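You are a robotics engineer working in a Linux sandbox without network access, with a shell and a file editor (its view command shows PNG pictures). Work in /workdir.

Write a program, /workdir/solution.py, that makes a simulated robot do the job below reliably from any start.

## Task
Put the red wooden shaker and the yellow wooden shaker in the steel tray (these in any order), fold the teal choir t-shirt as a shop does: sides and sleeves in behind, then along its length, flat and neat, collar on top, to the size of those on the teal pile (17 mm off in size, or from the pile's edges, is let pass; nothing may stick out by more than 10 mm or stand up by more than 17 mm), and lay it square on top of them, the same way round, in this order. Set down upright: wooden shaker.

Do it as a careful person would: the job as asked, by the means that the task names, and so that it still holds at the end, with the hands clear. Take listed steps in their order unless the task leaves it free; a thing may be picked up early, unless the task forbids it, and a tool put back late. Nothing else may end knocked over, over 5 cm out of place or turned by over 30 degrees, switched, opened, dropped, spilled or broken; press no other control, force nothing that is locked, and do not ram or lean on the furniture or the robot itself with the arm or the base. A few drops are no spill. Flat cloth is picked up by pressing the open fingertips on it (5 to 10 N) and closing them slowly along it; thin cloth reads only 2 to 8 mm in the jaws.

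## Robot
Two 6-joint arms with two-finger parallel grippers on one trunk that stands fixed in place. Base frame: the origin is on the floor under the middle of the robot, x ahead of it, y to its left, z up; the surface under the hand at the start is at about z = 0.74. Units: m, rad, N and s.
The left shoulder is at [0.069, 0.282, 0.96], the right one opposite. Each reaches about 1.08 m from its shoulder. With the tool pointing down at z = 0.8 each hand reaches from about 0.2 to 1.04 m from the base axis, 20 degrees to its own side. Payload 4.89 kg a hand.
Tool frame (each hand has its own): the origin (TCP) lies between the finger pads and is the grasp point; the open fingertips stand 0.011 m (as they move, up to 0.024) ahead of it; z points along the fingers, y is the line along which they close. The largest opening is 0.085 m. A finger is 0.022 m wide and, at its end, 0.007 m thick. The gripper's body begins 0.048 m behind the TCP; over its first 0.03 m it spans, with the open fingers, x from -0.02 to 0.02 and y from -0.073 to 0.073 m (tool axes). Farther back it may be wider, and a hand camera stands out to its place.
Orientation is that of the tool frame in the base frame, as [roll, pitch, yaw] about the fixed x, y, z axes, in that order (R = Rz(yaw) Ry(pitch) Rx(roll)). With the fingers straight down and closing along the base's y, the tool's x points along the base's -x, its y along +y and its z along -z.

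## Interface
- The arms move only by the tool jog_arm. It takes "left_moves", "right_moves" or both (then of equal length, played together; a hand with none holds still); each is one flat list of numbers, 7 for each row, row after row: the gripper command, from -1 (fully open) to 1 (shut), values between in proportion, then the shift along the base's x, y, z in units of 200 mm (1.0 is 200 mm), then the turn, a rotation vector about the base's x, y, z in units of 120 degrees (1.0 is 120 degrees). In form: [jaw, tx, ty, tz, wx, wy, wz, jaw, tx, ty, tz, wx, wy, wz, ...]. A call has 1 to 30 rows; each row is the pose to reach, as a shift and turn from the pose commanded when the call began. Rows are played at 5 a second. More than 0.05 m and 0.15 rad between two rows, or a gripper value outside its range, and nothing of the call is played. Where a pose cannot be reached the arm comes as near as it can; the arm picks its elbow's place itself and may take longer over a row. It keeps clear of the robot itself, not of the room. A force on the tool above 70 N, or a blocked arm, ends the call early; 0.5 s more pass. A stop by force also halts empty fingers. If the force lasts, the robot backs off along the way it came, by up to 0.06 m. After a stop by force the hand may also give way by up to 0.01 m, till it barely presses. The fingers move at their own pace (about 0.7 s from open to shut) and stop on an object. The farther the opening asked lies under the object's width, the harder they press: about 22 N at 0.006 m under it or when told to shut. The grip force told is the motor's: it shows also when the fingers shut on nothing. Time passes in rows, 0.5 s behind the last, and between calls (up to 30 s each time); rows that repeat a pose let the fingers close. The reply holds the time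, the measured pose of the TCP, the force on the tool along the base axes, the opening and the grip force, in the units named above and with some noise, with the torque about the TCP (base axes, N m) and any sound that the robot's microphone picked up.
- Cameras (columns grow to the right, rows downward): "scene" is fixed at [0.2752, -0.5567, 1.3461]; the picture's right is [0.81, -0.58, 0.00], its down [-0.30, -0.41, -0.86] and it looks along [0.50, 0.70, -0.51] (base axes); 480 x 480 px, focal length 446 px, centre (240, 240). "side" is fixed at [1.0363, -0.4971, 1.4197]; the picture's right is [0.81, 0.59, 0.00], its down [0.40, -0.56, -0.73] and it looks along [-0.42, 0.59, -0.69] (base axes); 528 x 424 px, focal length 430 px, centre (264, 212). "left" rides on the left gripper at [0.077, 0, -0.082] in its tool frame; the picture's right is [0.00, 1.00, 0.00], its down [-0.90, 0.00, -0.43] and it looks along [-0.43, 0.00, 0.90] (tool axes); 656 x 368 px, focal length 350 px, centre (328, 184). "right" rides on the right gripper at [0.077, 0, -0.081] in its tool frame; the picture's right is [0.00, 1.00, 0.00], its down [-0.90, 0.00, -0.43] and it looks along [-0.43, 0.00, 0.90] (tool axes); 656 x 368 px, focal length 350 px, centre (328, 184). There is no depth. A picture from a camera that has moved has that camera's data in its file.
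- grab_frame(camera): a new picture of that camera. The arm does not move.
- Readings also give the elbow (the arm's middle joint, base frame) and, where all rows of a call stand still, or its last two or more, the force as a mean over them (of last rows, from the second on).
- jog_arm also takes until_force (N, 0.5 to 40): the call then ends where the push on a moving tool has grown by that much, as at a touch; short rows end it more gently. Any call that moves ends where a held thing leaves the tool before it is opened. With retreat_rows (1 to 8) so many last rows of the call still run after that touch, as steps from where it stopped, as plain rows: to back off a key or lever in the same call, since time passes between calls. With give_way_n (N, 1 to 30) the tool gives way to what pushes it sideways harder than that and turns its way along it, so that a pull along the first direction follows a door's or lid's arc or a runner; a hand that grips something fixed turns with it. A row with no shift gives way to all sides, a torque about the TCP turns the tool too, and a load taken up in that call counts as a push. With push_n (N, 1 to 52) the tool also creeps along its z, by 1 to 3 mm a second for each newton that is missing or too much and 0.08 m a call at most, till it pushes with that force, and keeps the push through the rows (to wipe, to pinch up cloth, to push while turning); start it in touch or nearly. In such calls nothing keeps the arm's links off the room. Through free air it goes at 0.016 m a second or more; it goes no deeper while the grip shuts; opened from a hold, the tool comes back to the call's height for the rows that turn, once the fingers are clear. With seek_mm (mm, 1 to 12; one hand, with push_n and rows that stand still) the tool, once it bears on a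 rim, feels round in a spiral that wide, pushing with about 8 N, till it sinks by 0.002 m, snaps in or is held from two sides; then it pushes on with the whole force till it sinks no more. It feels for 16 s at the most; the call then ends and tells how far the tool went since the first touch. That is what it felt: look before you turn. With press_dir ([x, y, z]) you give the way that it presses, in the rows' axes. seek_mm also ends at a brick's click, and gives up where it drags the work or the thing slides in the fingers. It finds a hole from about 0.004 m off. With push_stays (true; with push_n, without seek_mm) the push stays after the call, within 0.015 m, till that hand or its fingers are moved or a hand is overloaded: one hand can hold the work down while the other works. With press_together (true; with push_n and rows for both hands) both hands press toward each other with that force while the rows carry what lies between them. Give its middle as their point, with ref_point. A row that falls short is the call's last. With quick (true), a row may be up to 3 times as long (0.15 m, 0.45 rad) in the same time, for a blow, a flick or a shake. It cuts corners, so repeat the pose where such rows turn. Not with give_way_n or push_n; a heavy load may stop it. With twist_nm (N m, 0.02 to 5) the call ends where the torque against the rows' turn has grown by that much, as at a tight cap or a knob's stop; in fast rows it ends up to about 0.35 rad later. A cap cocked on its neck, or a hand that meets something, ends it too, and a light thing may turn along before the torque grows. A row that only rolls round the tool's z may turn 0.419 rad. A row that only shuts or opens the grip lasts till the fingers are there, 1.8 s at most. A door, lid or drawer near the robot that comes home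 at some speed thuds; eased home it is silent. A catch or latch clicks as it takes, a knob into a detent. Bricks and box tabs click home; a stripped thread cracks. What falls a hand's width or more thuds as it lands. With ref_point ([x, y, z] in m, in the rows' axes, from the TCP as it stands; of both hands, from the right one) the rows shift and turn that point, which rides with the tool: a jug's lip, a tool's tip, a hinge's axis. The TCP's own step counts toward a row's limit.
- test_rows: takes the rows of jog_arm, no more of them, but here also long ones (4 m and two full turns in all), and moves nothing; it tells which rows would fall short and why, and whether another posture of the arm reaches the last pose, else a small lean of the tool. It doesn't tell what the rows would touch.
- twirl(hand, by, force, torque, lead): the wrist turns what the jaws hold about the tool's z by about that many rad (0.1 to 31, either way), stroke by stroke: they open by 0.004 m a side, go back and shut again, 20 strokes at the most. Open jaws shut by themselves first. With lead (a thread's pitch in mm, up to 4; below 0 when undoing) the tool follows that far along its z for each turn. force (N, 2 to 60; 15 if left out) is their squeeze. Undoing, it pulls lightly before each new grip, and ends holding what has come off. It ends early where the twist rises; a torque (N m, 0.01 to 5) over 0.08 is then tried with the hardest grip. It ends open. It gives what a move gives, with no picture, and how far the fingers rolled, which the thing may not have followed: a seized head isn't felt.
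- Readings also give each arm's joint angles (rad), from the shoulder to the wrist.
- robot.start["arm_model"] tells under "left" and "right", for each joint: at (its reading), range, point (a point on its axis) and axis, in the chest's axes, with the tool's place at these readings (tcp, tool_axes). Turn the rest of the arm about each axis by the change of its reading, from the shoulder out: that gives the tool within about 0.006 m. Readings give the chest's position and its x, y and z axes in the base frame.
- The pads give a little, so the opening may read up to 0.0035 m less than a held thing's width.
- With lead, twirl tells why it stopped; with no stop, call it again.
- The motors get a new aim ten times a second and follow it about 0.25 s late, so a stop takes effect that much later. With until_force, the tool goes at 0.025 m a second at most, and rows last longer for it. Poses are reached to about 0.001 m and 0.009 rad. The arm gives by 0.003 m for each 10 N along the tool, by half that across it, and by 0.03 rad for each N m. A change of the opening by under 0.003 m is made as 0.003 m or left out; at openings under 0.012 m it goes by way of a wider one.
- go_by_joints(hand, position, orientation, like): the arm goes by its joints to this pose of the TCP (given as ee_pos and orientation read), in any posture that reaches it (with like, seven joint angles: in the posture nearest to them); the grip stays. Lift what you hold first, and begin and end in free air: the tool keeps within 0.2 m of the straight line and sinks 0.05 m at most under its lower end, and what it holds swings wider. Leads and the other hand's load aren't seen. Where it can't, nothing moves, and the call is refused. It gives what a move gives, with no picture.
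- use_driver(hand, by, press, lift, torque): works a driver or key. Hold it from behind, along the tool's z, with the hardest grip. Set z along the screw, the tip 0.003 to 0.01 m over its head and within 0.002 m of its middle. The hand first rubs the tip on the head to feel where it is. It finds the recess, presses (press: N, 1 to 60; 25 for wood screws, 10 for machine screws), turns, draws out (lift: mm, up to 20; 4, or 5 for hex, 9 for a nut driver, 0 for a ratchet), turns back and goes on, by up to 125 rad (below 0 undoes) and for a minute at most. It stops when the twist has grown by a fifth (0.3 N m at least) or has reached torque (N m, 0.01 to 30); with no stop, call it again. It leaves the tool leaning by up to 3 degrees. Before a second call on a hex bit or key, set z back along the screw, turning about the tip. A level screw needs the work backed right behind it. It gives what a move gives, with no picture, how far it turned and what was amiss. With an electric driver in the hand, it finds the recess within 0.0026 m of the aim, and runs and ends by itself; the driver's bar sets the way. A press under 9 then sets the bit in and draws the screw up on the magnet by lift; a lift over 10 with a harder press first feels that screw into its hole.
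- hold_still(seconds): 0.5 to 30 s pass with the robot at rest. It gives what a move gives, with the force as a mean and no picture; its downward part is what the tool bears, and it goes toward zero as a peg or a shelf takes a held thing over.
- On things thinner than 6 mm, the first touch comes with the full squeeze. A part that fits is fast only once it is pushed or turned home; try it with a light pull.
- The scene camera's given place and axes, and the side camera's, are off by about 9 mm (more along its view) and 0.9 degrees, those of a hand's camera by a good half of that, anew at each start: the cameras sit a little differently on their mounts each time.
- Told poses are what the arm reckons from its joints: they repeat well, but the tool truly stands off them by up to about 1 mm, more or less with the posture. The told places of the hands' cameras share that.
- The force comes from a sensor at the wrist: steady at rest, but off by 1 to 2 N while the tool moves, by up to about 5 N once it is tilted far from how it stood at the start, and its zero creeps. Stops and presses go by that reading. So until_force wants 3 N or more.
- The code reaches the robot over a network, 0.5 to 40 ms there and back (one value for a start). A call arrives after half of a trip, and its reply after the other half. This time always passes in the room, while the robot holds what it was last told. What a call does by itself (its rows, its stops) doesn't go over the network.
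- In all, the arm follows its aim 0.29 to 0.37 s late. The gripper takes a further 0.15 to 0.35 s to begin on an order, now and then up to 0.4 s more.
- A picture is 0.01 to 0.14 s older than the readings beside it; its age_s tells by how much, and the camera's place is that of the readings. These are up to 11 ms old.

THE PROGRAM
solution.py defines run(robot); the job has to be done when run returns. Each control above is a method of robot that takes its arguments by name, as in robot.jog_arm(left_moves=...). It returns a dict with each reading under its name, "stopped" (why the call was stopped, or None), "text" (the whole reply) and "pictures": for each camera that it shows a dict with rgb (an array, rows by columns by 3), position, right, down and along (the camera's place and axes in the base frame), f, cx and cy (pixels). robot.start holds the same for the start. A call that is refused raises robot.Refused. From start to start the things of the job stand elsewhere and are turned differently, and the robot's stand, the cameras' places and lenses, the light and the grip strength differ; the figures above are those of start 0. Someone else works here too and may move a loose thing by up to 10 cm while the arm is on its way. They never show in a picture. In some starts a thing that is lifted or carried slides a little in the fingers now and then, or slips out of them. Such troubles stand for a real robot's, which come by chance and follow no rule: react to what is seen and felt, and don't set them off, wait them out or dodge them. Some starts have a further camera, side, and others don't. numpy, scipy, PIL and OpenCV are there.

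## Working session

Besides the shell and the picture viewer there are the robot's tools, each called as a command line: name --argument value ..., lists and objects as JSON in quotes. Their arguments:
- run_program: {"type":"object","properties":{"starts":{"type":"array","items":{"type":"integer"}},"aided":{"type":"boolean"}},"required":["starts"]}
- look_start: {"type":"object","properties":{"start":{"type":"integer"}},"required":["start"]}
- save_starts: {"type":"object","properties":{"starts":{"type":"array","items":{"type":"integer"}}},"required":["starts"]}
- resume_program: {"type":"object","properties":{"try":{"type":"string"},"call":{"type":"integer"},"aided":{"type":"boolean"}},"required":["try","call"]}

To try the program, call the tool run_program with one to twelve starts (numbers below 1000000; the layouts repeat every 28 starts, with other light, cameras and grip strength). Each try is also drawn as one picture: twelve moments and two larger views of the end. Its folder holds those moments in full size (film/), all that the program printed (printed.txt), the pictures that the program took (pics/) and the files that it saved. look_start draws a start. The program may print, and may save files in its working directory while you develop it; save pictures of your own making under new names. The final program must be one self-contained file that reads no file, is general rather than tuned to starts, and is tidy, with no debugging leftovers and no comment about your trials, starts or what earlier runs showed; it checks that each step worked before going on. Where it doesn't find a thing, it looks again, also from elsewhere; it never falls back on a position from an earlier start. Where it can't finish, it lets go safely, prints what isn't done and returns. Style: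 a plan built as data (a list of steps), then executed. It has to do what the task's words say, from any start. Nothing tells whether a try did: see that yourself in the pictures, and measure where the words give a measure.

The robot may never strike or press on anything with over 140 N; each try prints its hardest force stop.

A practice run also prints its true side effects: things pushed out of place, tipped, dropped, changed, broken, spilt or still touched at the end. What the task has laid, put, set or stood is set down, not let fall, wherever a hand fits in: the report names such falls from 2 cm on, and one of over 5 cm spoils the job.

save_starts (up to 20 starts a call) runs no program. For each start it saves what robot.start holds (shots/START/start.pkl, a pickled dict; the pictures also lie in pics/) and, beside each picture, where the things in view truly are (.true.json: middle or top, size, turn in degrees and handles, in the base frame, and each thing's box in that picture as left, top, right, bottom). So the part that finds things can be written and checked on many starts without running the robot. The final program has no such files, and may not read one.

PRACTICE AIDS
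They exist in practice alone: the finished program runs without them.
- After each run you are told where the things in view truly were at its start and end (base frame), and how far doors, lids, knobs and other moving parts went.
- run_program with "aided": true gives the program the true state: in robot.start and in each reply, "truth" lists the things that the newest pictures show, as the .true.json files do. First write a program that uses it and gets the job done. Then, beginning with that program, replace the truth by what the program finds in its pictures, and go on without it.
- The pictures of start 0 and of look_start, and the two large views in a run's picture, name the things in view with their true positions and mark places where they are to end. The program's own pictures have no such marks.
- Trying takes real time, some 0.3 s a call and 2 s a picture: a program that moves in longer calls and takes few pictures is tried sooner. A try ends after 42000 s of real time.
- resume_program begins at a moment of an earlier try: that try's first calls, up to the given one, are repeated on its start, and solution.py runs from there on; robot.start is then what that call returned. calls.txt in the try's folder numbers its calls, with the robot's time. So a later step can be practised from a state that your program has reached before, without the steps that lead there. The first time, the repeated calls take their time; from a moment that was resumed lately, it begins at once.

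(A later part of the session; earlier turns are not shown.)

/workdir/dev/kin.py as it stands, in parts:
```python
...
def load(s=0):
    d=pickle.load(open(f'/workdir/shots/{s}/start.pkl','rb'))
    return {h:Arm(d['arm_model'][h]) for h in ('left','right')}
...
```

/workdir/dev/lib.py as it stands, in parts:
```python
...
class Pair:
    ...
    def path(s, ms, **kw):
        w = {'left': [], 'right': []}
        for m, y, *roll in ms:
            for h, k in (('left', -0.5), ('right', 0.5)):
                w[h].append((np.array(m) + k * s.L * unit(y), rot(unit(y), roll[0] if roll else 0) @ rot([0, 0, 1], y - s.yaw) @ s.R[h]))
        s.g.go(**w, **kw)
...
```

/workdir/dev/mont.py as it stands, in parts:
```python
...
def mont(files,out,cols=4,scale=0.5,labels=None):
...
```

run_program --starts '[0,1,2,3,4,5,6,7,8,9,10,11]' --aided true

```text
start 0: the program ran to its end; ended at 14 s after 12 calls; force stops 0; side effects: none; picture: runs/015_start0/film.png
truly, at the start (base frame, m): wooden shaker middle [0.663, 0.058, 0.77], turned -112.0 degrees; choir tray top [0.825, 0.125, 0.744], turned -78.0 degrees; wooden shaker middle [0.667, 0.221, 0.77], turned -91.0 degrees; teal choir t-shirt middle [0.882, -0.23, 0.742], its own corners (two of the hem, then the upper outer ends) [[0.65, -0.064, 0.742], [0.651, -0.397, 0.742], [0.997, -0.482, 0.743], [0.996, 0.022, 0.743]], the middle of its top edge [1.085, -0.23, 0.742], 100% lying open; steel tray middle [0.825, 0.125, 0.755], turned -78.0 degrees
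truly, at the end (base frame, m): wooden shaker middle [0.663, 0.058, 0.77], turned -112.0 degrees; choir tray top [0.825, 0.125, 0.744], turned -78.0 degrees; wooden shaker middle [0.667, 0.221, 0.77], turned -91.0 degrees; teal choir t-shirt middle [0.882, -0.23, 0.742], its own corners (two of the hem, then the upper outer ends) [[0.65, -0.064, 0.742], [0.651, -0.397, 0.742], [0.997, -0.482, 0.743], [0.996, 0.022, 0.743]], the middle of its top edge [1.085, -0.23, 0.742], 100% lying open; folded teal t-shirt middle [0.898, -0.654, 0.771], turned -106.0 degrees; folded teal t-shirt middle [0.897, -0.651, 0.75], turned -109.0 degrees; steel tray middle [0.825, 0.125, 0.755], turned -78.0 degrees

start 1: the program ran to its end; ended at 13 s after 12 calls; force stops 0; side effects: none; picture: runs/015_start1/film.png
truly, at the start (base frame, m): wooden shaker middle [0.69, 0.114, 0.77], turned 63.0 degrees; choir tray top [0.882, 0.179, 0.744], turned -119.0 degrees; wooden shaker middle [0.701, 0.212, 0.77], turned -56.0 degrees; teal choir t-shirt middle [0.867, -0.204, 0.742], its own corners (two of the hem, then the upper outer ends) [[0.639, -0.033, 0.742], [0.632, -0.366, 0.742], [0.977, -0.459, 0.743], [0.986, 0.046, 0.743]], the middle of its top edge [1.07, -0.208, 0.742], 100% lying open; steel tray middle [0.882, 0.179, 0.755], turned -119.0 degrees
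truly, at the end (base frame, m): wooden shaker middle [0.69, 0.114, 0.77], turned 63.0 degrees; choir tray top [0.882, 0.179, 0.744], turned -119.0 degrees; wooden shaker middle [0.701, 0.212, 0.77], turned -56.0 degrees; teal choir t-shirt middle [0.867, -0.204, 0.742], its own corners (two of the hem, then the upper outer ends) [[0.639, -0.033, 0.742], [0.632, -0.366, 0.742], [0.977, -0.459, 0.743], [0.986, 0.046, 0.743]], the middle of its top edge [1.07, -0.208, 0.742], 100% lying open; folded teal t-shirt middle [0.758, -0.599, 0.771], turned -85.0 degrees; folded teal t-shirt middle [0.759, -0.593, 0.75], turned -87.0 degrees; steel tray middle [0.882, 0.179, 0.755], turned -119.0 degrees

start 2: the program ran to its end; ended at 14 s after 12 calls; force stops 0; side effects: none; picture: runs/015_start2/film.png
truly, at the start (base frame, m): wooden shaker middle [0.769, 0.044, 0.77], turned -81.0 degrees; choir tray top [0.887, 0.21, 0.744], turned -104.0 degrees; wooden shaker middle [0.659, 0.119, 0.77], turned -114.0 degrees; teal choir t-shirt middle [0.866, -0.153, 0.742], its own corners (two of the hem, then the upper outer ends) [[0.64, 0.02, 0.742], [0.63, -0.312, 0.742], [0.973, -0.409, 0.743], [0.989, 0.095, 0.743]], the middle of its top edge [1.069, -0.16, 0.742], 100% lying open; steel tray middle [0.887, 0.21, 0.755], turned -104.0 degrees
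truly, at the end (base frame, m): wooden shaker middle [0.769, 0.044, 0.77], turned -81.0 degrees; choir tray top [0.887, 0.21, 0.744], turned -104.0 degrees; wooden shaker middle [0.659, 0.119, 0.77], turned -114.0 degrees; teal choir t-shirt middle [0.866, -0.153, 0.742], its own corners (two of the hem, then the upper outer ends) [[0.64, 0.02, 0.742], [0.63, -0.312, 0.742], [0.973, -0.409, 0.743], [0.989, 0.095, 0.743]], the middle of its top edge [1.069, -0.16, 0.742], 100% lying open; folded teal t-shirt middle [0.865, -0.589, 0.771], turned -106.0 degrees; folded teal t-shirt middle [0.863, -0.585, 0.75], turned -109.0 degrees; steel tray middle [0.887, 0.21, 0.755], turned -104.0 degrees

start 3: the program ran to its end; ended at 12 s after 12 calls; force stops 0; side effects: none; picture: runs/015_start3/film.png
truly, at the start (base frame, m): wooden shaker middle [0.714, 0.067, 0.77], turned -5.0 degrees; choir tray top [0.864, 0.08, 0.744], turned -91.0 degrees; wooden shaker middle [0.781, 0.203, 0.77], turned -81.0 degrees; teal choir t-shirt middle [0.891, -0.274, 0.742], its own corners (two of the hem, then the upper outer ends) [[0.662, -0.104, 0.742], [0.657, -0.437, 0.742], [1.002, -0.528, 0.743], [1.009, -0.023, 0.743]], the middle of its top edge [1.094, -0.277, 0.742], 100% lying open; steel tray middle [0.864, 0.08, 0.755], turned -91.0 degrees
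truly, at the end (base frame, m): wooden shaker middle [0.714, 0.067, 0.77], turned -5.0 degrees; choir tray top [0.864, 0.08, 0.744], turned -91.0 degrees; wooden shaker middle [0.781, 0.203, 0.77], turned -81.0 degrees; teal choir t-shirt middle [0.891, -0.274, 0.742], its own corners (two of the hem, then the upper outer ends) [[0.662, -0.104, 0.742], [0.657, -0.437, 0.742], [1.002, -0.528, 0.743], [1.009, -0.023, 0.743]], the middle of its top edge [1.094, -0.277, 0.742], 100% lying open; folded teal t-shirt middle [0.824, -0.722, 0.771], turned -79.0 degrees; folded teal t-shirt middle [0.823, -0.713, 0.75], turned -82.0 degrees; steel tray middle [0.864, 0.08, 0.755], turned -91.0 degrees

start 4: the program ran to its end; ended at 13 s after 12 calls; force stops 0; side effects: none; picture: runs/015_start4/film.png
truly, at the start (base frame, m): wooden shaker middle [0.711, 0.088, 0.77], turned -154.0 degrees; choir tray top [0.861, 0.188, 0.744], turned -104.0 degrees; wooden shaker middle [0.719, 0.255, 0.77], turned -54.0 degrees; teal choir t-shirt middle [0.893, -0.209, 0.742], its own corners (two of the hem, then the upper outer ends) [[0.668, -0.033, 0.742], [0.655, -0.366, 0.742], [0.997, -0.465, 0.743], [1.018, 0.039, 0.743]], the middle of its top edge [1.096, -0.217, 0.742], 100% lying open
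truly, at the end (base frame, m): wooden shaker middle [0.711, 0.088, 0.77], turned -154.0 degrees; choir tray top [0.861, 0.188, 0.744], turned -104.0 degrees; wooden shaker middle [0.719, 0.255, 0.77], turned -54.0 degrees; teal choir t-shirt middle [0.893, -0.209, 0.742], its own corners (two of the hem, then the upper outer ends) [[0.668, -0.033, 0.742], [0.655, -0.366, 0.742], [0.997, -0.465, 0.743], [1.018, 0.039, 0.743]], the middle of its top edge [1.096, -0.217, 0.742], 100% lying open; folded teal t-shirt middle [0.897, -0.649, 0.771], turned -94.0 degrees; folded teal t-shirt middle [0.895, -0.649, 0.75], turned -96.0 degrees; steel tray middle [0.861, 0.188, 0.755], turned -104.0 degrees

start 5: the program ran to its end; ended at 13 s after 12 calls; force stops 0; side effects: none; picture: runs/015_start5/film.png
truly, at the start (base frame, m): wooden shaker middle [0.672, -0.021, 0.77], turned -70.0 degrees; choir tray top [0.869, 0.104, 0.744], turned -84.0 degrees; wooden shaker middle [0.656, 0.197, 0.77], turned -129.0 degrees; teal choir t-shirt middle [0.866, -0.213, 0.742], its own corners (two of the hem, then the upper outer ends) [[0.634, -0.048, 0.742], [0.635, -0.38, 0.742], [0.982, -0.465, 0.743], [0.98, 0.039, 0.743]], the middle of its top edge [1.069, -0.213, 0.742], 100% lying open; steel tray middle [0.869, 0.104, 0.755], turned -84.0 degrees
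truly, at the end (base frame, m): wooden shaker middle [0.672, -0.021, 0.77], turned -70.0 degrees; choir tray top [0.869, 0.104, 0.744], turned -84.0 degrees; wooden shaker middle [0.656, 0.197, 0.77], turned -129.0 degrees; teal choir t-shirt middle [0.866, -0.213, 0.742], its own corners (two of the hem, then the upper outer ends) [[0.634, -0.048, 0.742], [0.635, -0.38, 0.742], [0.982, -0.465, 0.743], [0.98, 0.039, 0.743]], the middle of its top edge [1.069, -0.213, 0.742], 100% lying open; folded teal t-shirt middle [0.861, -0.668, 0.771], turned -113.0 degrees; folded teal t-shirt middle [0.859, -0.659, 0.75], turned -115.0 degrees; steel tray middle [0.869, 0.104, 0.755], turned -84.0 degrees

start 6: the program ran to its end; ended at 12 s after 12 calls; force stops 0; side effects: none; picture: runs/015_start6/film.png
truly, at the start (base frame, m): wooden shaker middle [0.727, 0.045, 0.77], turned -112.0 degrees; choir tray top [0.865, 0.194, 0.744], turned -76.0 degrees; wooden shaker middle [0.701, 0.197, 0.77], turned -55.0 degrees; teal choir t-shirt middle [0.862, -0.162, 0.742], its own corners (two of the hem, then the upper outer ends) [[0.625, -0.004, 0.742], [0.637, -0.337, 0.742], [0.986, -0.41, 0.743], [0.968, 0.094, 0.743]], the middle of its top edge [1.065, -0.155, 0.742], 100% lying open; steel tray middle [0.865, 0.194, 0.755], turned -76.0 degrees
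truly, at the end (base frame, m): wooden shaker middle [0.727, 0.045, 0.77], turned -112.0 degrees; choir tray top [0.865, 0.194, 0.744], turned -76.0 degrees; wooden shaker middle [0.701, 0.197, 0.77], turned -55.0 degrees; teal choir t-shirt middle [0.862, -0.162, 0.742], its own corners (two of the hem, then the upper outer ends) [[0.625, -0.004, 0.742], [0.637, -0.337, 0.742], [0.986, -0.41, 0.743], [0.968, 0.094, 0.743]], the middle of its top edge [1.065, -0.155, 0.742], 100% lying open; folded teal t-shirt middle [0.916, -0.616, 0.771], turned -75.0 degrees; folded teal t-shirt middle [0.914, -0.607, 0.75], turned -77.0 degrees; steel tray middle [0.865, 0.194, 0.755], turned -76.0 degrees

start 7: the program ran to its end; ended at 12 s after 12 calls; force stops 0; side effects: none; picture: runs/015_start7/film.png
truly, at the start (base frame, m): wooden shaker middle [0.7, 0.102, 0.77], turned -71.0 degrees; choir tray top [0.861, 0.131, 0.744], turned -83.0 degrees; wooden shaker middle [0.697, 0.204, 0.77], turned -92.0 degrees; teal choir t-shirt middle [0.858, -0.208, 0.742], its own corners (two of the hem, then the upper outer ends) [[0.622, -0.049, 0.742], [0.631, -0.381, 0.742], [0.98, -0.457, 0.743], [0.965, 0.047, 0.743]], the middle of its top edge [1.061, -0.202, 0.742], 100% lying open; steel tray middle [0.861, 0.131, 0.755], turned -83.0 degrees
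truly, at the end (base frame, m): wooden shaker middle [0.7, 0.102, 0.77], turned -71.0 degrees; choir tray top [0.861, 0.131, 0.744], turned -83.0 degrees; wooden shaker middle [0.697, 0.204, 0.77], turned -92.0 degrees; teal choir t-shirt middle [0.858, -0.208, 0.742], its own corners (two of the hem, then the upper outer ends) [[0.622, -0.049, 0.742], [0.631, -0.381, 0.742], [0.98, -0.457, 0.743], [0.965, 0.047, 0.743]], the middle of its top edge [1.061, -0.202, 0.742], 100% lying open; folded teal t-shirt middle [0.879, -0.663, 0.771], turned -109.0 degrees; folded teal t-shirt middle [0.877, -0.657, 0.75], turned -111.0 degrees; steel tray middle [0.861, 0.131, 0.755], turned -83.0 degrees

start 8: the program ran to its end; ended at 13 s after 12 calls; force stops 0; side effects: none; picture: runs/015_start8/film.png
truly, at the start (base frame, m): wooden shaker middle [0.691, 0.031, 0.77], turned -102.0 degrees; choir tray top [0.856, 0.115, 0.744], turned -111.0 degrees; wooden shaker middle [0.708, 0.236, 0.77], turned -60.0 degrees; teal choir t-shirt middle [0.878, -0.203, 0.742], its own corners (two of the hem, then the upper outer ends) [[0.648, -0.034, 0.742], [0.645, -0.367, 0.742], [0.99, -0.457, 0.743], [0.995, 0.048, 0.743]], the middle of its top edge [1.081, -0.206, 0.742], 100% lying open; steel tray middle [0.856, 0.115, 0.755], turned -111.0 degrees
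truly, at the end (base frame, m): wooden shaker middle [0.691, 0.031, 0.77], turned -102.0 degrees; choir tray top [0.856, 0.115, 0.744], turned -111.0 degrees; wooden shaker middle [0.708, 0.236, 0.77], turned -60.0 degrees; teal choir t-shirt middle [0.878, -0.203, 0.742], its own corners (two of the hem, then the upper outer ends) [[0.648, -0.034, 0.742], [0.645, -0.367, 0.742], [0.99, -0.457, 0.743], [0.995, 0.048, 0.743]], the middle of its top edge [1.081, -0.206, 0.742], 100% lying open; folded teal t-shirt middle [0.842, -0.643, 0.771], turned -118.0 degrees; folded teal t-shirt middle [0.84, -0.634, 0.75], turned -120.0 degrees; steel tray middle [0.856, 0.115, 0.755], turned -111.0 degrees

start 9: the program ran to its end; ended at 13 s after 12 calls; force stops 0; side effects: none; picture: runs/015_start9/film.png
truly, at the start (base frame, m): wooden shaker middle [0.69, -0.027, 0.77], turned -94.0 degrees; choir tray top [0.863, 0.051, 0.744], turned -92.0 degrees; wooden shaker middle [0.708, 0.158, 0.77], turned -67.0 degrees; teal choir t-shirt middle [0.902, -0.267, 0.742], its own corners (two of the hem, then the upper outer ends) [[0.67, -0.102, 0.742], [0.671, -0.435, 0.742], [1.018, -0.519, 0.743], [1.016, -0.014, 0.743]], the middle of its top edge [1.105, -0.266, 0.742], 100% lying open; steel tray middle [0.863, 0.051, 0.755], turned -92.0 degrees
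truly, at the end (base frame, m): wooden shaker middle [0.69, -0.027, 0.77], turned -94.0 degrees; choir tray top [0.863, 0.051, 0.744], turned -92.0 degrees; wooden shaker middle [0.708, 0.158, 0.77], turned -67.0 degrees; teal choir t-shirt middle [0.902, -0.267, 0.742], its own corners (two of the hem, then the upper outer ends) [[0.67, -0.102, 0.742], [0.671, -0.435, 0.742], [1.018, -0.519, 0.743], [1.016, -0.014, 0.743]], the middle of its top edge [1.105, -0.266, 0.742], 100% lying open; folded teal t-shirt middle [0.828, -0.678, 0.771], turned -93.0 degrees; folded teal t-shirt middle [0.827, -0.678, 0.75], turned -95.0 degrees; steel tray middle [0.863, 0.051, 0.755], turned -92.0 degrees

start 10: the program ran to its end; ended at 13 s after 12 calls; force stops 0; side effects: none; picture: runs/015_start10/film.png
truly, at the start (base frame, m): wooden shaker middle [0.809, -0.069, 0.77], turned -83.0 degrees; choir tray top [0.877, 0.063, 0.744], turned -97.0 degrees; wooden shaker middle [0.661, 0.166, 0.77], turned -97.0 degrees; teal choir t-shirt middle [0.862, -0.261, 0.742], its own corners (two of the hem, then the upper outer ends) [[0.628, -0.098, 0.742], [0.633, -0.431, 0.742], [0.981, -0.512, 0.743], [0.972, -0.007, 0.743]], the middle of its top edge [1.065, -0.258, 0.742], 100% lying open; steel tray middle [0.877, 0.063, 0.755], turned -97.0 degrees
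truly, at the end (base frame, m): wooden shaker middle [0.809, -0.069, 0.77], turned -83.0 degrees; choir tray top [0.877, 0.063, 0.744], turned -97.0 degrees; wooden shaker middle [0.661, 0.166, 0.77], turned -97.0 degrees; teal choir t-shirt middle [0.862, -0.261, 0.742], its own corners (two of the hem, then the upper outer ends) [[0.628, -0.098, 0.742], [0.633, -0.431, 0.742], [0.981, -0.512, 0.743], [0.972, -0.007, 0.743]], the middle of its top edge [1.065, -0.258, 0.742], 100% lying open; folded teal t-shirt middle [0.864, -0.723, 0.771], turned -65.0 degrees; folded teal t-shirt middle [0.861, -0.722, 0.75], turned -67.0 degrees; steel tray middle [0.877, 0.063, 0.755], turned -97.0 degrees

start 11: the program ran to its end; ended at 12 s after 12 calls; force stops 0; side effects: none; picture: runs/015_start11/film.png
truly, at the start (base frame, m): wooden shaker middle [0.686, 0.107, 0.77], turned -100.0 degrees; choir tray top [0.877, 0.127, 0.744], turned -103.0 degrees; wooden shaker middle [0.694, 0.228, 0.77], turned -83.0 degrees; teal choir t-shirt middle [0.875, -0.212, 0.742], its own corners (two of the hem, then the upper outer ends) [[0.646, -0.043, 0.742], [0.641, -0.376, 0.742], [0.986, -0.466, 0.743], [0.993, 0.038, 0.743]], the middle of its top edge [1.078, -0.215, 0.742], 100% lying open; steel tray middle [0.877, 0.127, 0.755], turned -103.0 degrees
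truly, at the end (base frame, m): wooden shaker middle [0.686, 0.107, 0.77], turned -100.0 degrees; choir tray top [0.877, 0.127, 0.744], turned -103.0 degrees; wooden shaker middle [0.694, 0.228, 0.77], turned -83.0 degrees; teal choir t-shirt middle [0.875, -0.212, 0.742], its own corners (two of the hem, then the upper outer ends) [[0.646, -0.043, 0.742], [0.641, -0.376, 0.742], [0.986, -0.466, 0.743], [0.993, 0.038, 0.743]], the middle of its top edge [1.078, -0.215, 0.742], 100% lying open; folded teal t-shirt middle [0.82, -0.673, 0.771], turned -84.0 degrees; folded teal t-shirt middle [0.82, -0.666, 0.75], turned -86.0 degrees; steel tray middle [0.877, 0.127, 0.755], turned -103.0 degrees
```

```bash
cd /workdir; ls -la --time-style=full-iso runs/*/survey.pkl
```

```text
-rw-r--r-- 1 agent agent 5080849 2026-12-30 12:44:20.697278928 +0000 runs/015_start0/survey.pkl
-rw-r--r-- 1 agent agent 5081453 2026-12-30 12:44:53.375246537 +0000 runs/015_start1/survey.pkl
-rw-r--r-- 1 agent agent 5081453 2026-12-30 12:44:48.125382462 +0000 runs/015_start10/survey.pkl
-rw-r--r-- 1 agent agent 5081453 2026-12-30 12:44:50.445280182 +0000 runs/015_start11/survey.pkl
-rw-r--r-- 1 agent agent 5081453 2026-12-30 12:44:49.205988044 +0000 runs/015_start2/survey.pkl
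-rw-r--r-- 1 agent agent 5080849 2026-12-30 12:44:20.825278933 +0000 runs/015_start3/survey.pkl
-rw-r--r-- 1 agent agent 5081453 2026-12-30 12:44:21.238771211 +0000 runs/015_start4/survey.pkl
-rw-r--r-- 1 agent agent 5081453 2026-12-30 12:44:51.621988993 +0000 runs/015_start5/survey.pkl
-rw-r--r-- 1 agent agent 5081453 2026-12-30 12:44:51.641280233 +0000 runs/015_start6/survey.pkl
-rw-r--r-- 1 agent agent 5081453 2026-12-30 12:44:21.145278947 +0000 runs/015_start7/survey.pkl
-rw-r--r-- 1 agent agent 5081453 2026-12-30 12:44:22.887058200 +0000 runs/015_start8/survey.pkl
-rw-r--r-- 1 agent agent 5080849 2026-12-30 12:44:19.513278878 +0000 runs/015_start9/survey.pkl
```

run_program --starts '[12,13,14,15,16,17,18,19,20,21,22,23]' --aided true

```text
start 12: the program ran to its end; ended at 13 s after 12 calls; force stops 0; side effects: none; picture: runs/016_start12/film.png
truly, at the start (base frame, m): wooden shaker middle [0.643, 0.035, 0.77], turned -109.0 degrees; choir tray top [0.886, 0.217, 0.744], turned -65.0 degrees; wooden shaker middle [0.744, 0.194, 0.77], turned -94.0 degrees; teal choir t-shirt middle [0.873, -0.171, 0.742], its own corners (two of the hem, then the upper outer ends) [[0.637, -0.012, 0.742], [0.647, -0.344, 0.742], [0.995, -0.42, 0.743], [0.98, 0.084, 0.743]], the middle of its top edge [1.076, -0.165, 0.742], 100% lying open
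truly, at the end (base frame, m): wooden shaker middle [0.643, 0.035, 0.77], turned -109.0 degrees; choir tray top [0.886, 0.217, 0.744], turned -65.0 degrees; wooden shaker middle [0.744, 0.194, 0.77], turned -94.0 degrees; teal choir t-shirt middle [0.873, -0.171, 0.742], its own corners (two of the hem, then the upper outer ends) [[0.637, -0.012, 0.742], [0.647, -0.344, 0.742], [0.995, -0.42, 0.743], [0.98, 0.084, 0.743]], the middle of its top edge [1.076, -0.165, 0.742], 100% lying open; folded teal t-shirt middle [0.928, -0.614, 0.771], turned -104.0 degrees; folded teal t-shirt middle [0.926, -0.612, 0.75], turned -107.0 degrees; steel tray middle [0.886, 0.217, 0.755], turned -65.0 degrees

start 13: the program ran to its end; ended at 13 s after 12 calls; force stops 0; side effects: none; picture: runs/016_start13/film.png
truly, at the start (base frame, m): wooden shaker middle [0.703, 0.009, 0.77], turned -114.0 degrees; choir tray top [0.832, 0.058, 0.744], turned -87.0 degrees; wooden shaker middle [0.667, 0.134, 0.77], turned -25.0 degrees; teal choir t-shirt middle [0.836, -0.255, 0.742], its own corners (two of the hem, then the upper outer ends) [[0.61, -0.08, 0.742], [0.599, -0.413, 0.742], [0.942, -0.511, 0.743], [0.959, -0.006, 0.743]], the middle of its top edge [1.039, -0.261, 0.742], 100% lying open; steel tray middle [0.832, 0.058, 0.755], turned -87.0 degrees; folded teal t-shirt middle [0.823, -0.68, 0.771], turned -89.0 degrees; folded teal t-shirt middle [0.822, -0.677, 0.75], turned -92.0 degrees
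truly, at the end (base frame, m): wooden shaker middle [0.703, 0.009, 0.77], turned -114.0 degrees; choir tray top [0.832, 0.058, 0.744], turned -87.0 degrees; wooden shaker middle [0.667, 0.134, 0.77], turned -25.0 degrees; teal choir t-shirt middle [0.836, -0.255, 0.742], its own corners (two of the hem, then the upper outer ends) [[0.61, -0.08, 0.742], [0.599, -0.413, 0.742], [0.942, -0.511, 0.743], [0.959, -0.006, 0.743]], the middle of its top edge [1.039, -0.261, 0.742], 100% lying open; folded teal t-shirt middle [0.823, -0.68, 0.771], turned -89.0 degrees; folded teal t-shirt middle [0.822, -0.677, 0.75], turned -92.0 degrees; steel tray middle [0.832, 0.058, 0.755], turned -87.0 degrees

start 14: the program ran to its end; ended at 13 s after 12 calls; force stops 0; side effects: none; picture: runs/016_start14/film.png
truly, at the start (base frame, m): wooden shaker middle [0.729, 0.029, 0.77], turned -92.0 degrees; choir tray top [0.916, 0.179, 0.744], turned -64.0 degrees; wooden shaker middle [0.653, 0.165, 0.77], turned -116.0 degrees; teal choir t-shirt middle [0.883, -0.214, 0.742], its own corners (two of the hem, then the upper outer ends) [[0.65, -0.05, 0.742], [0.653, -0.383, 0.742], [1.0, -0.465, 0.743], [0.995, 0.039, 0.743]], the middle of its top edge [1.086, -0.212, 0.742], 100% lying open; steel tray middle [0.916, 0.179, 0.755], turned -64.0 degrees
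truly, at the end (base frame, m): wooden shaker middle [0.729, 0.029, 0.77], turned -92.0 degrees; choir tray top [0.916, 0.179, 0.744], turned -64.0 degrees; wooden shaker middle [0.653, 0.165, 0.77], turned -116.0 degrees; teal choir t-shirt middle [0.883, -0.214, 0.742], its own corners (two of the hem, then the upper outer ends) [[0.65, -0.05, 0.742], [0.653, -0.383, 0.742], [1.0, -0.465, 0.743], [0.995, 0.039, 0.743]], the middle of its top edge [1.086, -0.212, 0.742], 100% lying open; folded teal t-shirt middle [0.919, -0.612, 0.771], turned -102.0 degrees; folded teal t-shirt middle [0.917, -0.612, 0.75], turned -104.0 degrees; steel tray middle [0.916, 0.179, 0.755], turned -64.0 degrees

start 15: the program ran to its end; ended at 13 s after 12 calls; force stops 0; side effects: none; picture: runs/016_start15/film.png
truly, at the start (base frame, m): wooden shaker middle [0.801, 0.065, 0.77], turned -71.0 degrees; choir tray top [0.822, 0.191, 0.744], turned -90.0 degrees; wooden shaker middle [0.654, 0.152, 0.77], turned -21.0 degrees; teal choir t-shirt middle [0.866, -0.23, 0.742], its own corners (two of the hem, then the upper outer ends) [[0.635, -0.064, 0.742], [0.634, -0.397, 0.742], [0.981, -0.483, 0.743], [0.981, 0.022, 0.743]], the middle of its top edge [1.069, -0.23, 0.742], 100% lying open; steel tray middle [0.822, 0.191, 0.755], turned -90.0 degrees
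truly, at the end (base frame, m): wooden shaker middle [0.801, 0.065, 0.77], turned -71.0 degrees; choir tray top [0.822, 0.191, 0.744], turned -90.0 degrees; wooden shaker middle [0.654, 0.152, 0.77], turned -21.0 degrees; teal choir t-shirt middle [0.866, -0.23, 0.742], its own corners (two of the hem, then the upper outer ends) [[0.635, -0.064, 0.742], [0.634, -0.397, 0.742], [0.981, -0.483, 0.743], [0.981, 0.022, 0.743]], the middle of its top edge [1.069, -0.23, 0.742], 100% lying open; folded teal t-shirt middle [0.782, -0.627, 0.771], turned -69.0 degrees; folded teal t-shirt middle [0.779, -0.623, 0.75], turned -71.0 degrees; steel tray middle [0.822, 0.191, 0.755], turned -90.0 degrees

start 16: the program ran to its end; ended at 14 s after 12 calls; force stops 0; side effects: none; picture: runs/016_start16/film.png
truly, at the start (base frame, m): wooden shaker middle [0.66, 0.075, 0.77], turned -110.0 degrees; choir tray top [0.857, 0.188, 0.744], turned -103.0 degrees; wooden shaker middle [0.683, 0.211, 0.77], turned -89.0 degrees; teal choir t-shirt middle [0.863, -0.21, 0.742], its own corners (two of the hem, then the upper outer ends) [[0.635, -0.04, 0.742], [0.629, -0.373, 0.742], [0.973, -0.465, 0.743], [0.982, 0.04, 0.743]], the middle of its top edge [1.066, -0.214, 0.742], 100% lying open; steel tray middle [0.857, 0.188, 0.755], turned -103.0 degrees
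truly, at the end (base frame, m): wooden shaker middle [0.66, 0.075, 0.77], turned -110.0 degrees; choir tray top [0.857, 0.188, 0.744], turned -103.0 degrees; wooden shaker middle [0.683, 0.211, 0.77], turned -89.0 degrees; teal choir t-shirt middle [0.863, -0.21, 0.742], its own corners (two of the hem, then the upper outer ends) [[0.635, -0.04, 0.742], [0.629, -0.373, 0.742], [0.973, -0.465, 0.743], [0.982, 0.04, 0.743]], the middle of its top edge [1.066, -0.214, 0.742], 100% lying open; folded teal t-shirt middle [0.79, -0.615, 0.771], turned -109.0 degrees; folded teal t-shirt middle [0.788, -0.609, 0.75], turned -112.0 degrees; steel tray middle [0.857, 0.188, 0.755], turned -103.0 degrees

start 17: the program ran to its end; ended at 13 s after 12 calls; force stops 0; side effects: none; picture: runs/016_start17/film.png
truly, at the start (base frame, m): wooden shaker middle [0.719, 0.034, 0.77], turned -89.0 degrees; choir tray top [0.93, 0.159, 0.744], turned -69.0 degrees; wooden shaker middle [0.668, 0.154, 0.77], turned -87.0 degrees; teal choir t-shirt middle [0.841, -0.215, 0.742], its own corners (two of the hem, then the upper outer ends) [[0.604, -0.056, 0.742], [0.616, -0.389, 0.742], [0.965, -0.463, 0.743], [0.947, 0.041, 0.743]], the middle of its top edge [1.044, -0.208, 0.742], 100% lying open; folded teal t-shirt middle [0.836, -0.628, 0.771], turned -87.0 degrees; folded teal t-shirt middle [0.837, -0.623, 0.75], turned -89.0 degrees
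truly, at the end (base frame, m): wooden shaker middle [0.719, 0.034, 0.77], turned -89.0 degrees; choir tray top [0.93, 0.159, 0.744], turned -69.0 degrees; wooden shaker middle [0.668, 0.154, 0.77], turned -87.0 degrees; teal choir t-shirt middle [0.841, -0.215, 0.742], its own corners (two of the hem, then the upper outer ends) [[0.604, -0.056, 0.742], [0.616, -0.389, 0.742], [0.965, -0.463, 0.743], [0.947, 0.041, 0.743]], the middle of its top edge [1.044, -0.208, 0.742], 100% lying open; folded teal t-shirt middle [0.836, -0.628, 0.771], turned -87.0 degrees; folded teal t-shirt middle [0.837, -0.623, 0.75], turned -89.0 degrees; steel tray middle [0.93, 0.159, 0.755], turned -69.0 degrees

start 18: the program ran to its end; ended at 13 s after 12 calls; force stops 0; side effects: none; picture: runs/016_start18/film.png
truly, at the start (base frame, m): wooden shaker middle [0.644, 0.085, 0.77], turned -106.0 degrees; choir tray top [0.875, 0.169, 0.744], turned -75.0 degrees; wooden shaker middle [0.638, 0.194, 0.77], turned -85.0 degrees; teal choir t-shirt middle [0.836, -0.219, 0.742], its own corners (two of the hem, then the upper outer ends) [[0.609, -0.045, 0.742], [0.6, -0.378, 0.742], [0.944, -0.474, 0.743], [0.958, 0.03, 0.743]], the middle of its top edge [1.039, -0.224, 0.742], 100% lying open; steel tray middle [0.875, 0.169, 0.755], turned -75.0 degrees
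truly, at the end (base frame, m): wooden shaker middle [0.644, 0.085, 0.77], turned -106.0 degrees; choir tray top [0.875, 0.169, 0.744], turned -75.0 degrees; wooden shaker middle [0.638, 0.194, 0.77], turned -85.0 degrees; teal choir t-shirt middle [0.836, -0.219, 0.742], its own corners (two of the hem, then the upper outer ends) [[0.609, -0.045, 0.742], [0.6, -0.378, 0.742], [0.944, -0.474, 0.743], [0.958, 0.03, 0.743]], the middle of its top edge [1.039, -0.224, 0.742], 100% lying open; folded teal t-shirt middle [0.853, -0.642, 0.771], turned -95.0 degrees; folded teal t-shirt middle [0.852, -0.643, 0.75], turned -97.0 degrees; steel tray middle [0.875, 0.169, 0.755], turned -75.0 degrees

start 19: the program ran to its end; ended at 13 s after 12 calls; force stops 0; side effects: none; picture: runs/016_start19/film.png
truly, at the start (base frame, m): wooden shaker middle [0.715, 0.174, 0.77], turned 158.0 degrees; choir tray top [0.872, 0.274, 0.744], turned -96.0 degrees; wooden shaker middle [0.677, 0.312, 0.77], turned -76.0 degrees; teal choir t-shirt middle [0.866, -0.13, 0.742], its own corners (two of the hem, then the upper outer ends) [[0.635, 0.036, 0.742], [0.634, -0.297, 0.742], [0.981, -0.383, 0.743], [0.981, 0.122, 0.743]], the middle of its top edge [1.069, -0.13, 0.742], 100% lying open
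truly, at the end (base frame, m): wooden shaker middle [0.715, 0.174, 0.77], turned 158.0 degrees; choir tray top [0.872, 0.274, 0.744], turned -96.0 degrees; wooden shaker middle [0.677, 0.312, 0.77], turned -76.0 degrees; teal choir t-shirt middle [0.866, -0.13, 0.742], its own corners (two of the hem, then the upper outer ends) [[0.635, 0.036, 0.742], [0.634, -0.297, 0.742], [0.981, -0.383, 0.743], [0.981, 0.122, 0.743]], the middle of its top edge [1.069, -0.13, 0.742], 100% lying open; folded teal t-shirt middle [0.827, -0.534, 0.771], turned -68.0 degrees; folded teal t-shirt middle [0.824, -0.531, 0.75], turned -71.0 degrees; steel tray middle [0.872, 0.274, 0.755], turned -96.0 degrees

start 20: the program ran to its end; ended at 13 s after 12 calls; force stops 0; side effects: none; picture: runs/016_start20/film.png
truly, at the start (base frame, m): wooden shaker middle [0.683, 0.073, 0.77], turned -89.0 degrees; choir tray top [0.904, 0.152, 0.744], turned -84.0 degrees; wooden shaker middle [0.753, 0.17, 0.77], turned -122.0 degrees; teal choir t-shirt middle [0.89, -0.168, 0.742], its own corners (two of the hem, then the upper outer ends) [[0.668, 0.011, 0.742], [0.65, -0.321, 0.742], [0.991, -0.426, 0.743], [1.018, 0.078, 0.743]], the middle of its top edge [1.093, -0.179, 0.742], 100% lying open
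truly, at the end (base frame, m): wooden shaker middle [0.683, 0.073, 0.77], turned -89.0 degrees; choir tray top [0.904, 0.152, 0.744], turned -84.0 degrees; wooden shaker middle [0.753, 0.17, 0.77], turned -122.0 degrees; teal choir t-shirt middle [0.89, -0.168, 0.742], its own corners (two of the hem, then the upper outer ends) [[0.668, 0.011, 0.742], [0.65, -0.321, 0.742], [0.991, -0.426, 0.743], [1.018, 0.078, 0.743]], the middle of its top edge [1.093, -0.179, 0.742], 100% lying open; folded teal t-shirt middle [0.806, -0.606, 0.771], turned -84.0 degrees; folded teal t-shirt middle [0.806, -0.599, 0.75], turned -87.0 degrees; steel tray middle [0.904, 0.152, 0.755], turned -84.0 degrees

start 21: the program ran to its end; ended at 13 s after 12 calls; force stops 0; side effects: none; picture: runs/016_start21/film.png
truly, at the start (base frame, m): wooden shaker middle [0.739, 0.024, 0.77], turned 83.0 degrees; choir tray top [0.915, 0.16, 0.744], turned -105.0 degrees; wooden shaker middle [0.658, 0.173, 0.77], turned 102.0 degrees; teal choir t-shirt middle [0.848, -0.223, 0.742], its own corners (two of the hem, then the upper outer ends) [[0.612, -0.063, 0.742], [0.621, -0.396, 0.742], [0.97, -0.472, 0.743], [0.956, 0.032, 0.743]], the middle of its top edge [1.051, -0.218, 0.742], 100% lying open
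truly, at the end (base frame, m): wooden shaker middle [0.739, 0.024, 0.77], turned 83.0 degrees; choir tray top [0.915, 0.16, 0.744], turned -105.0 degrees; wooden shaker middle [0.658, 0.173, 0.77], turned 102.0 degrees; teal choir t-shirt middle [0.848, -0.223, 0.742], its own corners (two of the hem, then the upper outer ends) [[0.612, -0.063, 0.742], [0.621, -0.396, 0.742], [0.97, -0.472, 0.743], [0.956, 0.032, 0.743]], the middle of its top edge [1.051, -0.218, 0.742], 100% lying open; folded teal t-shirt middle [0.884, -0.659, 0.771], turned -104.0 degrees; folded teal t-shirt middle [0.882, -0.658, 0.75], turned -106.0 degrees; steel tray middle [0.915, 0.16, 0.755], turned -105.0 degrees

start 22: the program ran to its end; ended at 13 s after 12 calls; force stops 0; side effects: none; picture: runs/016_start22/film.png
truly, at the start (base frame, m): wooden shaker middle [0.783, 0.078, 0.77], turned -54.0 degrees; choir tray top [0.86, 0.249, 0.744], turned -121.0 degrees; wooden shaker middle [0.703, 0.154, 0.77], turned -72.0 degrees; teal choir t-shirt middle [0.856, -0.165, 0.742], its own corners (two of the hem, then the upper outer ends) [[0.635, 0.016, 0.742], [0.615, -0.317, 0.742], [0.955, -0.424, 0.743], [0.986, 0.08, 0.743]], the middle of its top edge [1.059, -0.177, 0.742], 100% lying open; steel tray middle [0.86, 0.249, 0.755], turned -121.0 degrees
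truly, at the end (base frame, m): wooden shaker middle [0.783, 0.078, 0.77], turned -54.0 degrees; choir tray top [0.86, 0.249, 0.744], turned -121.0 degrees; wooden shaker middle [0.703, 0.154, 0.77], turned -72.0 degrees; teal choir t-shirt middle [0.856, -0.165, 0.742], its own corners (two of the hem, then the upper outer ends) [[0.635, 0.016, 0.742], [0.615, -0.317, 0.742], [0.955, -0.424, 0.743], [0.986, 0.08, 0.743]], the middle of its top edge [1.059, -0.177, 0.742], 100% lying open; folded teal t-shirt middle [0.79, -0.616, 0.771], turned -109.0 degrees; folded teal t-shirt middle [0.788, -0.61, 0.75], turned -112.0 degrees; steel tray middle [0.86, 0.249, 0.755], turned -121.0 degrees

start 23: the program ran to its end; ended at 13 s after 12 calls; force stops 0; side effects: none; picture: runs/016_start23/film.png
truly, at the start (base frame, m): wooden shaker middle [0.637, 0.1, 0.77], turned -90.0 degrees; choir tray top [0.91, 0.18, 0.744], turned -96.0 degrees; wooden shaker middle [0.725, 0.06, 0.77], turned -104.0 degrees; teal choir t-shirt middle [0.833, -0.222, 0.742], its own corners (two of the hem, then the upper outer ends) [[0.602, -0.055, 0.742], [0.601, -0.388, 0.742], [0.947, -0.475, 0.743], [0.949, 0.029, 0.743]], the middle of its top edge [1.036, -0.223, 0.742], 100% lying open; steel tray middle [0.91, 0.18, 0.755], turned -96.0 degrees
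truly, at the end (base frame, m): wooden shaker middle [0.637, 0.1, 0.77], turned -90.0 degrees; choir tray top [0.91, 0.18, 0.744], turned -96.0 degrees; wooden shaker middle [0.725, 0.06, 0.77], turned -104.0 degrees; teal choir t-shirt middle [0.833, -0.222, 0.742], its own corners (two of the hem, then the upper outer ends) [[0.602, -0.055, 0.742], [0.601, -0.388, 0.742], [0.947, -0.475, 0.743], [0.949, 0.029, 0.743]], the middle of its top edge [1.036, -0.223, 0.742], 100% lying open; folded teal t-shirt middle [0.895, -0.625, 0.771], turned -88.0 degrees; folded teal t-shirt middle [0.894, -0.621, 0.75], turned -90.0 degrees; steel tray middle [0.91, 0.18, 0.755], turned -96.0 degrees
```

run_program --starts '[24,25,26,27]' --aided true

```text
start 24: the program ran to its end; ended at 13 s after 12 calls; force stops 0; side effects: none; picture: runs/017_start24/film.png
truly, at the start (base frame, m): wooden shaker middle [0.708, 0.084, 0.77], turned -61.0 degrees; choir tray top [0.861, 0.19, 0.744], turned -90.0 degrees; wooden shaker middle [0.699, 0.211, 0.77], turned 176.0 degrees; teal choir t-shirt middle [0.891, -0.183, 0.742], its own corners (two of the hem, then the upper outer ends) [[0.658, -0.018, 0.742], [0.661, -0.351, 0.742], [1.007, -0.435, 0.743], [1.004, 0.07, 0.743]], the middle of its top edge [1.094, -0.182, 0.742], 100% lying open; steel tray middle [0.861, 0.19, 0.755], turned -90.0 degrees
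truly, at the end (base frame, m): wooden shaker middle [0.708, 0.084, 0.77], turned -61.0 degrees; choir tray top [0.861, 0.19, 0.744], turned -90.0 degrees; wooden shaker middle [0.699, 0.211, 0.77], turned 176.0 degrees; teal choir t-shirt middle [0.891, -0.183, 0.742], its own corners (two of the hem, then the upper outer ends) [[0.658, -0.018, 0.742], [0.661, -0.351, 0.742], [1.007, -0.435, 0.743], [1.004, 0.07, 0.743]], the middle of its top edge [1.094, -0.182, 0.742], 100% lying open; folded teal t-shirt middle [0.849, -0.59, 0.771], turned -119.0 degrees; folded teal t-shirt middle [0.847, -0.582, 0.75], turned -122.0 degrees; steel tray middle [0.861, 0.19, 0.755], turned -90.0 degrees

start 25: the program ran to its end; ended at 13 s after 12 calls; force stops 0; side effects: none; picture: runs/017_start25/film.png
truly, at the start (base frame, m): wooden shaker middle [0.785, 0.01, 0.77], turned -120.0 degrees; choir tray top [0.942, 0.171, 0.744], turned -125.0 degrees; wooden shaker middle [0.695, 0.069, 0.77], turned -125.0 degrees; teal choir t-shirt middle [0.897, -0.223, 0.742], its own corners (two of the hem, then the upper outer ends) [[0.67, -0.05, 0.742], [0.661, -0.383, 0.742], [1.005, -0.477, 0.743], [1.018, 0.027, 0.743]], the middle of its top edge [1.1, -0.228, 0.742], 100% lying open
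truly, at the end (base frame, m): wooden shaker middle [0.785, 0.01, 0.77], turned -120.0 degrees; choir tray top [0.942, 0.171, 0.744], turned -125.0 degrees; wooden shaker middle [0.695, 0.069, 0.77], turned -125.0 degrees; teal choir t-shirt middle [0.897, -0.223, 0.742], its own corners (two of the hem, then the upper outer ends) [[0.67, -0.05, 0.742], [0.661, -0.383, 0.742], [1.005, -0.477, 0.743], [1.018, 0.027, 0.743]], the middle of its top edge [1.1, -0.228, 0.742], 100% lying open; folded teal t-shirt middle [0.787, -0.625, 0.771], turned -102.0 degrees; folded teal t-shirt middle [0.785, -0.624, 0.75], turned -105.0 degrees; steel tray middle [0.942, 0.171, 0.755], turned -125.0 degrees

start 26: the program ran to its end; ended at 12 s after 12 calls; force stops 0; side effects: none; picture: runs/017_start26/film.png
truly, at the start (base frame, m): wooden shaker middle [0.73, 0.009, 0.77], turned 102.0 degrees; choir tray top [0.942, 0.155, 0.744], turned -120.0 degrees; wooden shaker middle [0.675, 0.118, 0.77], turned -98.0 degrees; teal choir t-shirt middle [0.839, -0.222, 0.742], its own corners (two of the hem, then the upper outer ends) [[0.608, -0.055, 0.742], [0.607, -0.388, 0.742], [0.953, -0.475, 0.743], [0.954, 0.03, 0.743]], the middle of its top edge [1.042, -0.223, 0.742], 100% lying open; steel tray middle [0.942, 0.155, 0.755], turned -120.0 degrees
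truly, at the end (base frame, m): wooden shaker middle [0.73, 0.009, 0.77], turned 102.0 degrees; choir tray top [0.942, 0.155, 0.744], turned -120.0 degrees; wooden shaker middle [0.675, 0.118, 0.77], turned -98.0 degrees; teal choir t-shirt middle [0.839, -0.222, 0.742], its own corners (two of the hem, then the upper outer ends) [[0.608, -0.055, 0.742], [0.607, -0.388, 0.742], [0.953, -0.475, 0.743], [0.954, 0.03, 0.743]], the middle of its top edge [1.042, -0.223, 0.742], 100% lying open; folded teal t-shirt middle [0.842, -0.672, 0.771], turned -72.0 degrees; folded teal t-shirt middle [0.84, -0.666, 0.75], turned -75.0 degrees; steel tray middle [0.942, 0.155, 0.755], turned -120.0 degrees

start 27: the program ran to its end; ended at 13 s after 12 calls; force stops 0; side effects: none; picture: runs/017_start27/film.png
truly, at the start (base frame, m): wooden shaker middle [0.661, -0.055, 0.77], turned -77.0 degrees; choir tray top [0.885, 0.08, 0.744], turned -124.0 degrees; wooden shaker middle [0.731, -0.03, 0.77], turned -61.0 degrees; teal choir t-shirt middle [0.841, -0.316, 0.742], its own corners (two of the hem, then the upper outer ends) [[0.602, -0.161, 0.742], [0.618, -0.493, 0.742], [0.967, -0.563, 0.743], [0.944, -0.059, 0.743]], the middle of its top edge [1.044, -0.307, 0.742], 100% lying open
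truly, at the end (base frame, m): wooden shaker middle [0.661, -0.055, 0.77], turned -77.0 degrees; choir tray top [0.885, 0.08, 0.744], turned -124.0 degrees; wooden shaker middle [0.731, -0.03, 0.77], turned -61.0 degrees; teal choir t-shirt middle [0.841, -0.316, 0.742], its own corners (two of the hem, then the upper outer ends) [[0.602, -0.161, 0.742], [0.618, -0.493, 0.742], [0.967, -0.563, 0.743], [0.944, -0.059, 0.743]], the middle of its top edge [1.044, -0.307, 0.742], 100% lying open; folded teal t-shirt middle [0.868, -0.742, 0.771], turned -63.0 degrees; folded teal t-shirt middle [0.864, -0.743, 0.75], turned -66.0 degrees; steel tray middle [0.885, 0.08, 0.755], turned -124.0 degrees
```

```bash
cd /workdir
cat > dev/lay.py <<'E'
import pickle,glob,numpy as np
def survey(s): return pickle.load(open(glob.glob(f'/workdir/runs/01[567]_start{s}/survey.pkl')[0],'rb'))
def layout(s):
    S=survey(s); th={}
    for v in S.values():
        for t in v['truth']: th[(t['name'],tuple(t.get('centre',t.get('top'))))]=t
    g=lambda n:[t for t in th.values() if t['name']==n]
    return dict(shirt=g('teal choir t-shirt'),tray=g('steel tray'),shakers=g('wooden shaker'),pile=sorted(g('folded teal t-shirt'),key=lambda t:-t['centre'][2]),other=[t for t in th.values() if t['name'] not in('teal choir t-shirt','steel tray','wooden shaker','folded teal t-shirt','choir tray')])
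if __name__=='__main__':
    for s in range(28):
        l=layout(s); sh=l['shirt'][0]; c=np.array(sh['own_corners']); o=(c[0]+c[1])/2
        print(s,'hem',o[:2].round(3),'tray',[(t['centre'][:2],t['yaw']) for t in l['tray']],'pile',[(t['centre'][:2],t['yaw']+90) for t in l['pile'][:1]],len(l['pile']),len(l['shakers']),len(l['shirt']),[(t['name'][:8],t['centre'][:2]) for t in l['other']])
E
python3 dev/lay.py
```

```text
0 hem [ 0.651 -0.23 ] tray [([0.825, 0.125], -78.0)] pile [([0.898, -0.654], -16.0)] 2 2 1 []
1 hem [ 0.636 -0.2  ] tray [([0.882, 0.179], -119.0)] pile [([0.758, -0.599], 5.0)] 2 2 1 []
2 hem [ 0.635 -0.146] tray [([0.887, 0.21], -104.0)] pile [([0.865, -0.589], -16.0)] 2 2 1 []
3 hem [ 0.66 -0.27] tray [([0.864, 0.08], -91.0)] pile [([0.824, -0.722], 11.0)] 2 2 1 []
4 hem [ 0.662 -0.2  ] tray [([0.861, 0.188], -104.0)] pile [([0.897, -0.649], -4.0)] 2 2 1 []
5 hem [ 0.635 -0.214] tray [([0.869, 0.104], -84.0)] pile [([0.861, -0.668], -23.0)] 2 2 1 []
6 hem [ 0.631 -0.17 ] tray [([0.865, 0.194], -76.0)] pile [([0.916, -0.616], 15.0)] 2 2 1 []
7 hem [ 0.626 -0.215] tray [([0.861, 0.131], -83.0)] pile [([0.879, -0.663], -19.0)] 2 2 1 []
8 hem [ 0.647 -0.2  ] tray [([0.856, 0.115], -111.0)] pile [([0.842, -0.643], -28.0)] 2 2 1 []
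9 hem [ 0.671 -0.268] tray [([0.863, 0.051], -92.0)] pile [([0.828, -0.678], -3.0)] 2 2 1 []
10 hem [ 0.631 -0.264] tray [([0.877, 0.063], -97.0)] pile [([0.864, -0.723], 25.0)] 2 2 1 []
11 hem [ 0.644 -0.21 ] tray [([0.877, 0.127], -103.0)] pile [([0.82, -0.673], 6.0)] 2 2 1 []
12 hem [ 0.642 -0.178] tray [([0.886, 0.217], -65.0)] pile [([0.928, -0.614], -14.0)] 2 2 1 []
13 hem [ 0.604 -0.246] tray [([0.832, 0.058], -87.0)] pile [([0.823, -0.68], 1.0)] 2 2 1 []
14 hem [ 0.652 -0.216] tray [([0.916, 0.179], -64.0)] pile [([0.919, -0.612], -12.0)] 2 2 1 []
15 hem [ 0.635 -0.23 ] tray [([0.822, 0.191], -90.0)] pile [([0.782, -0.627], 21.0)] 2 2 1 []
16 hem [ 0.632 -0.206] tray [([0.857, 0.188], -103.0)] pile [([0.79, -0.615], -19.0)] 2 2 1 []
17 hem [ 0.61  -0.222] tray [([0.93, 0.159], -69.0)] pile [([0.836, -0.628], 3.0)] 2 2 1 []
18 hem [ 0.604 -0.212] tray [([0.875, 0.169], -75.0)] pile [([0.853, -0.642], -5.0)] 2 2 1 []
19 hem [ 0.635 -0.13 ] tray [([0.872, 0.274], -96.0)] pile [([0.827, -0.534], 22.0)] 2 2 1 []
20 hem [ 0.659 -0.155] tray [([0.904, 0.152], -84.0)] pile [([0.806, -0.606], 6.0)] 2 2 1 []
21 hem [ 0.616 -0.23 ] tray [([0.915, 0.16], -105.0)] pile [([0.884, -0.659], -14.0)] 2 2 1 []
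22 hem [ 0.625 -0.15 ] tray [([0.86, 0.249], -121.0)] pile [([0.79, -0.616], -19.0)] 2 2 1 []
23 hem [ 0.601 -0.222] tray [([0.91, 0.18], -96.0)] pile [([0.895, -0.625], 2.0)] 2 2 1 []
24 hem [ 0.66  -0.184] tray [([0.861, 0.19], -90.0)] pile [([0.849, -0.59], -29.0)] 2 2 1 []
25 hem [ 0.666 -0.216] tray [([0.942, 0.171], -125.0)] pile [([0.787, -0.625], -12.0)] 2 2 1 []
26 hem [ 0.607 -0.222] tray [([0.942, 0.155], -120.0)] pile [([0.842, -0.672], 18.0)] 2 2 1 []
27 hem [ 0.61  -0.327] tray [([0.885, 0.08], -124.0)] pile [([0.868, -0.742], 27.0)] 2 2 1 []
```

```bash
cd /workdir; python3 - <<'E'
import sys; sys.path.insert(0,'dev')
from lay import *; from mont import mont
ims=[survey(s)['shirt']['pic']['rgb'][...,::-1].copy() for s in range(28)]
mont(ims,'dev/m.png',5,0.5,[str(s) for s in range(28)])
E
```

```text
(no output)
```

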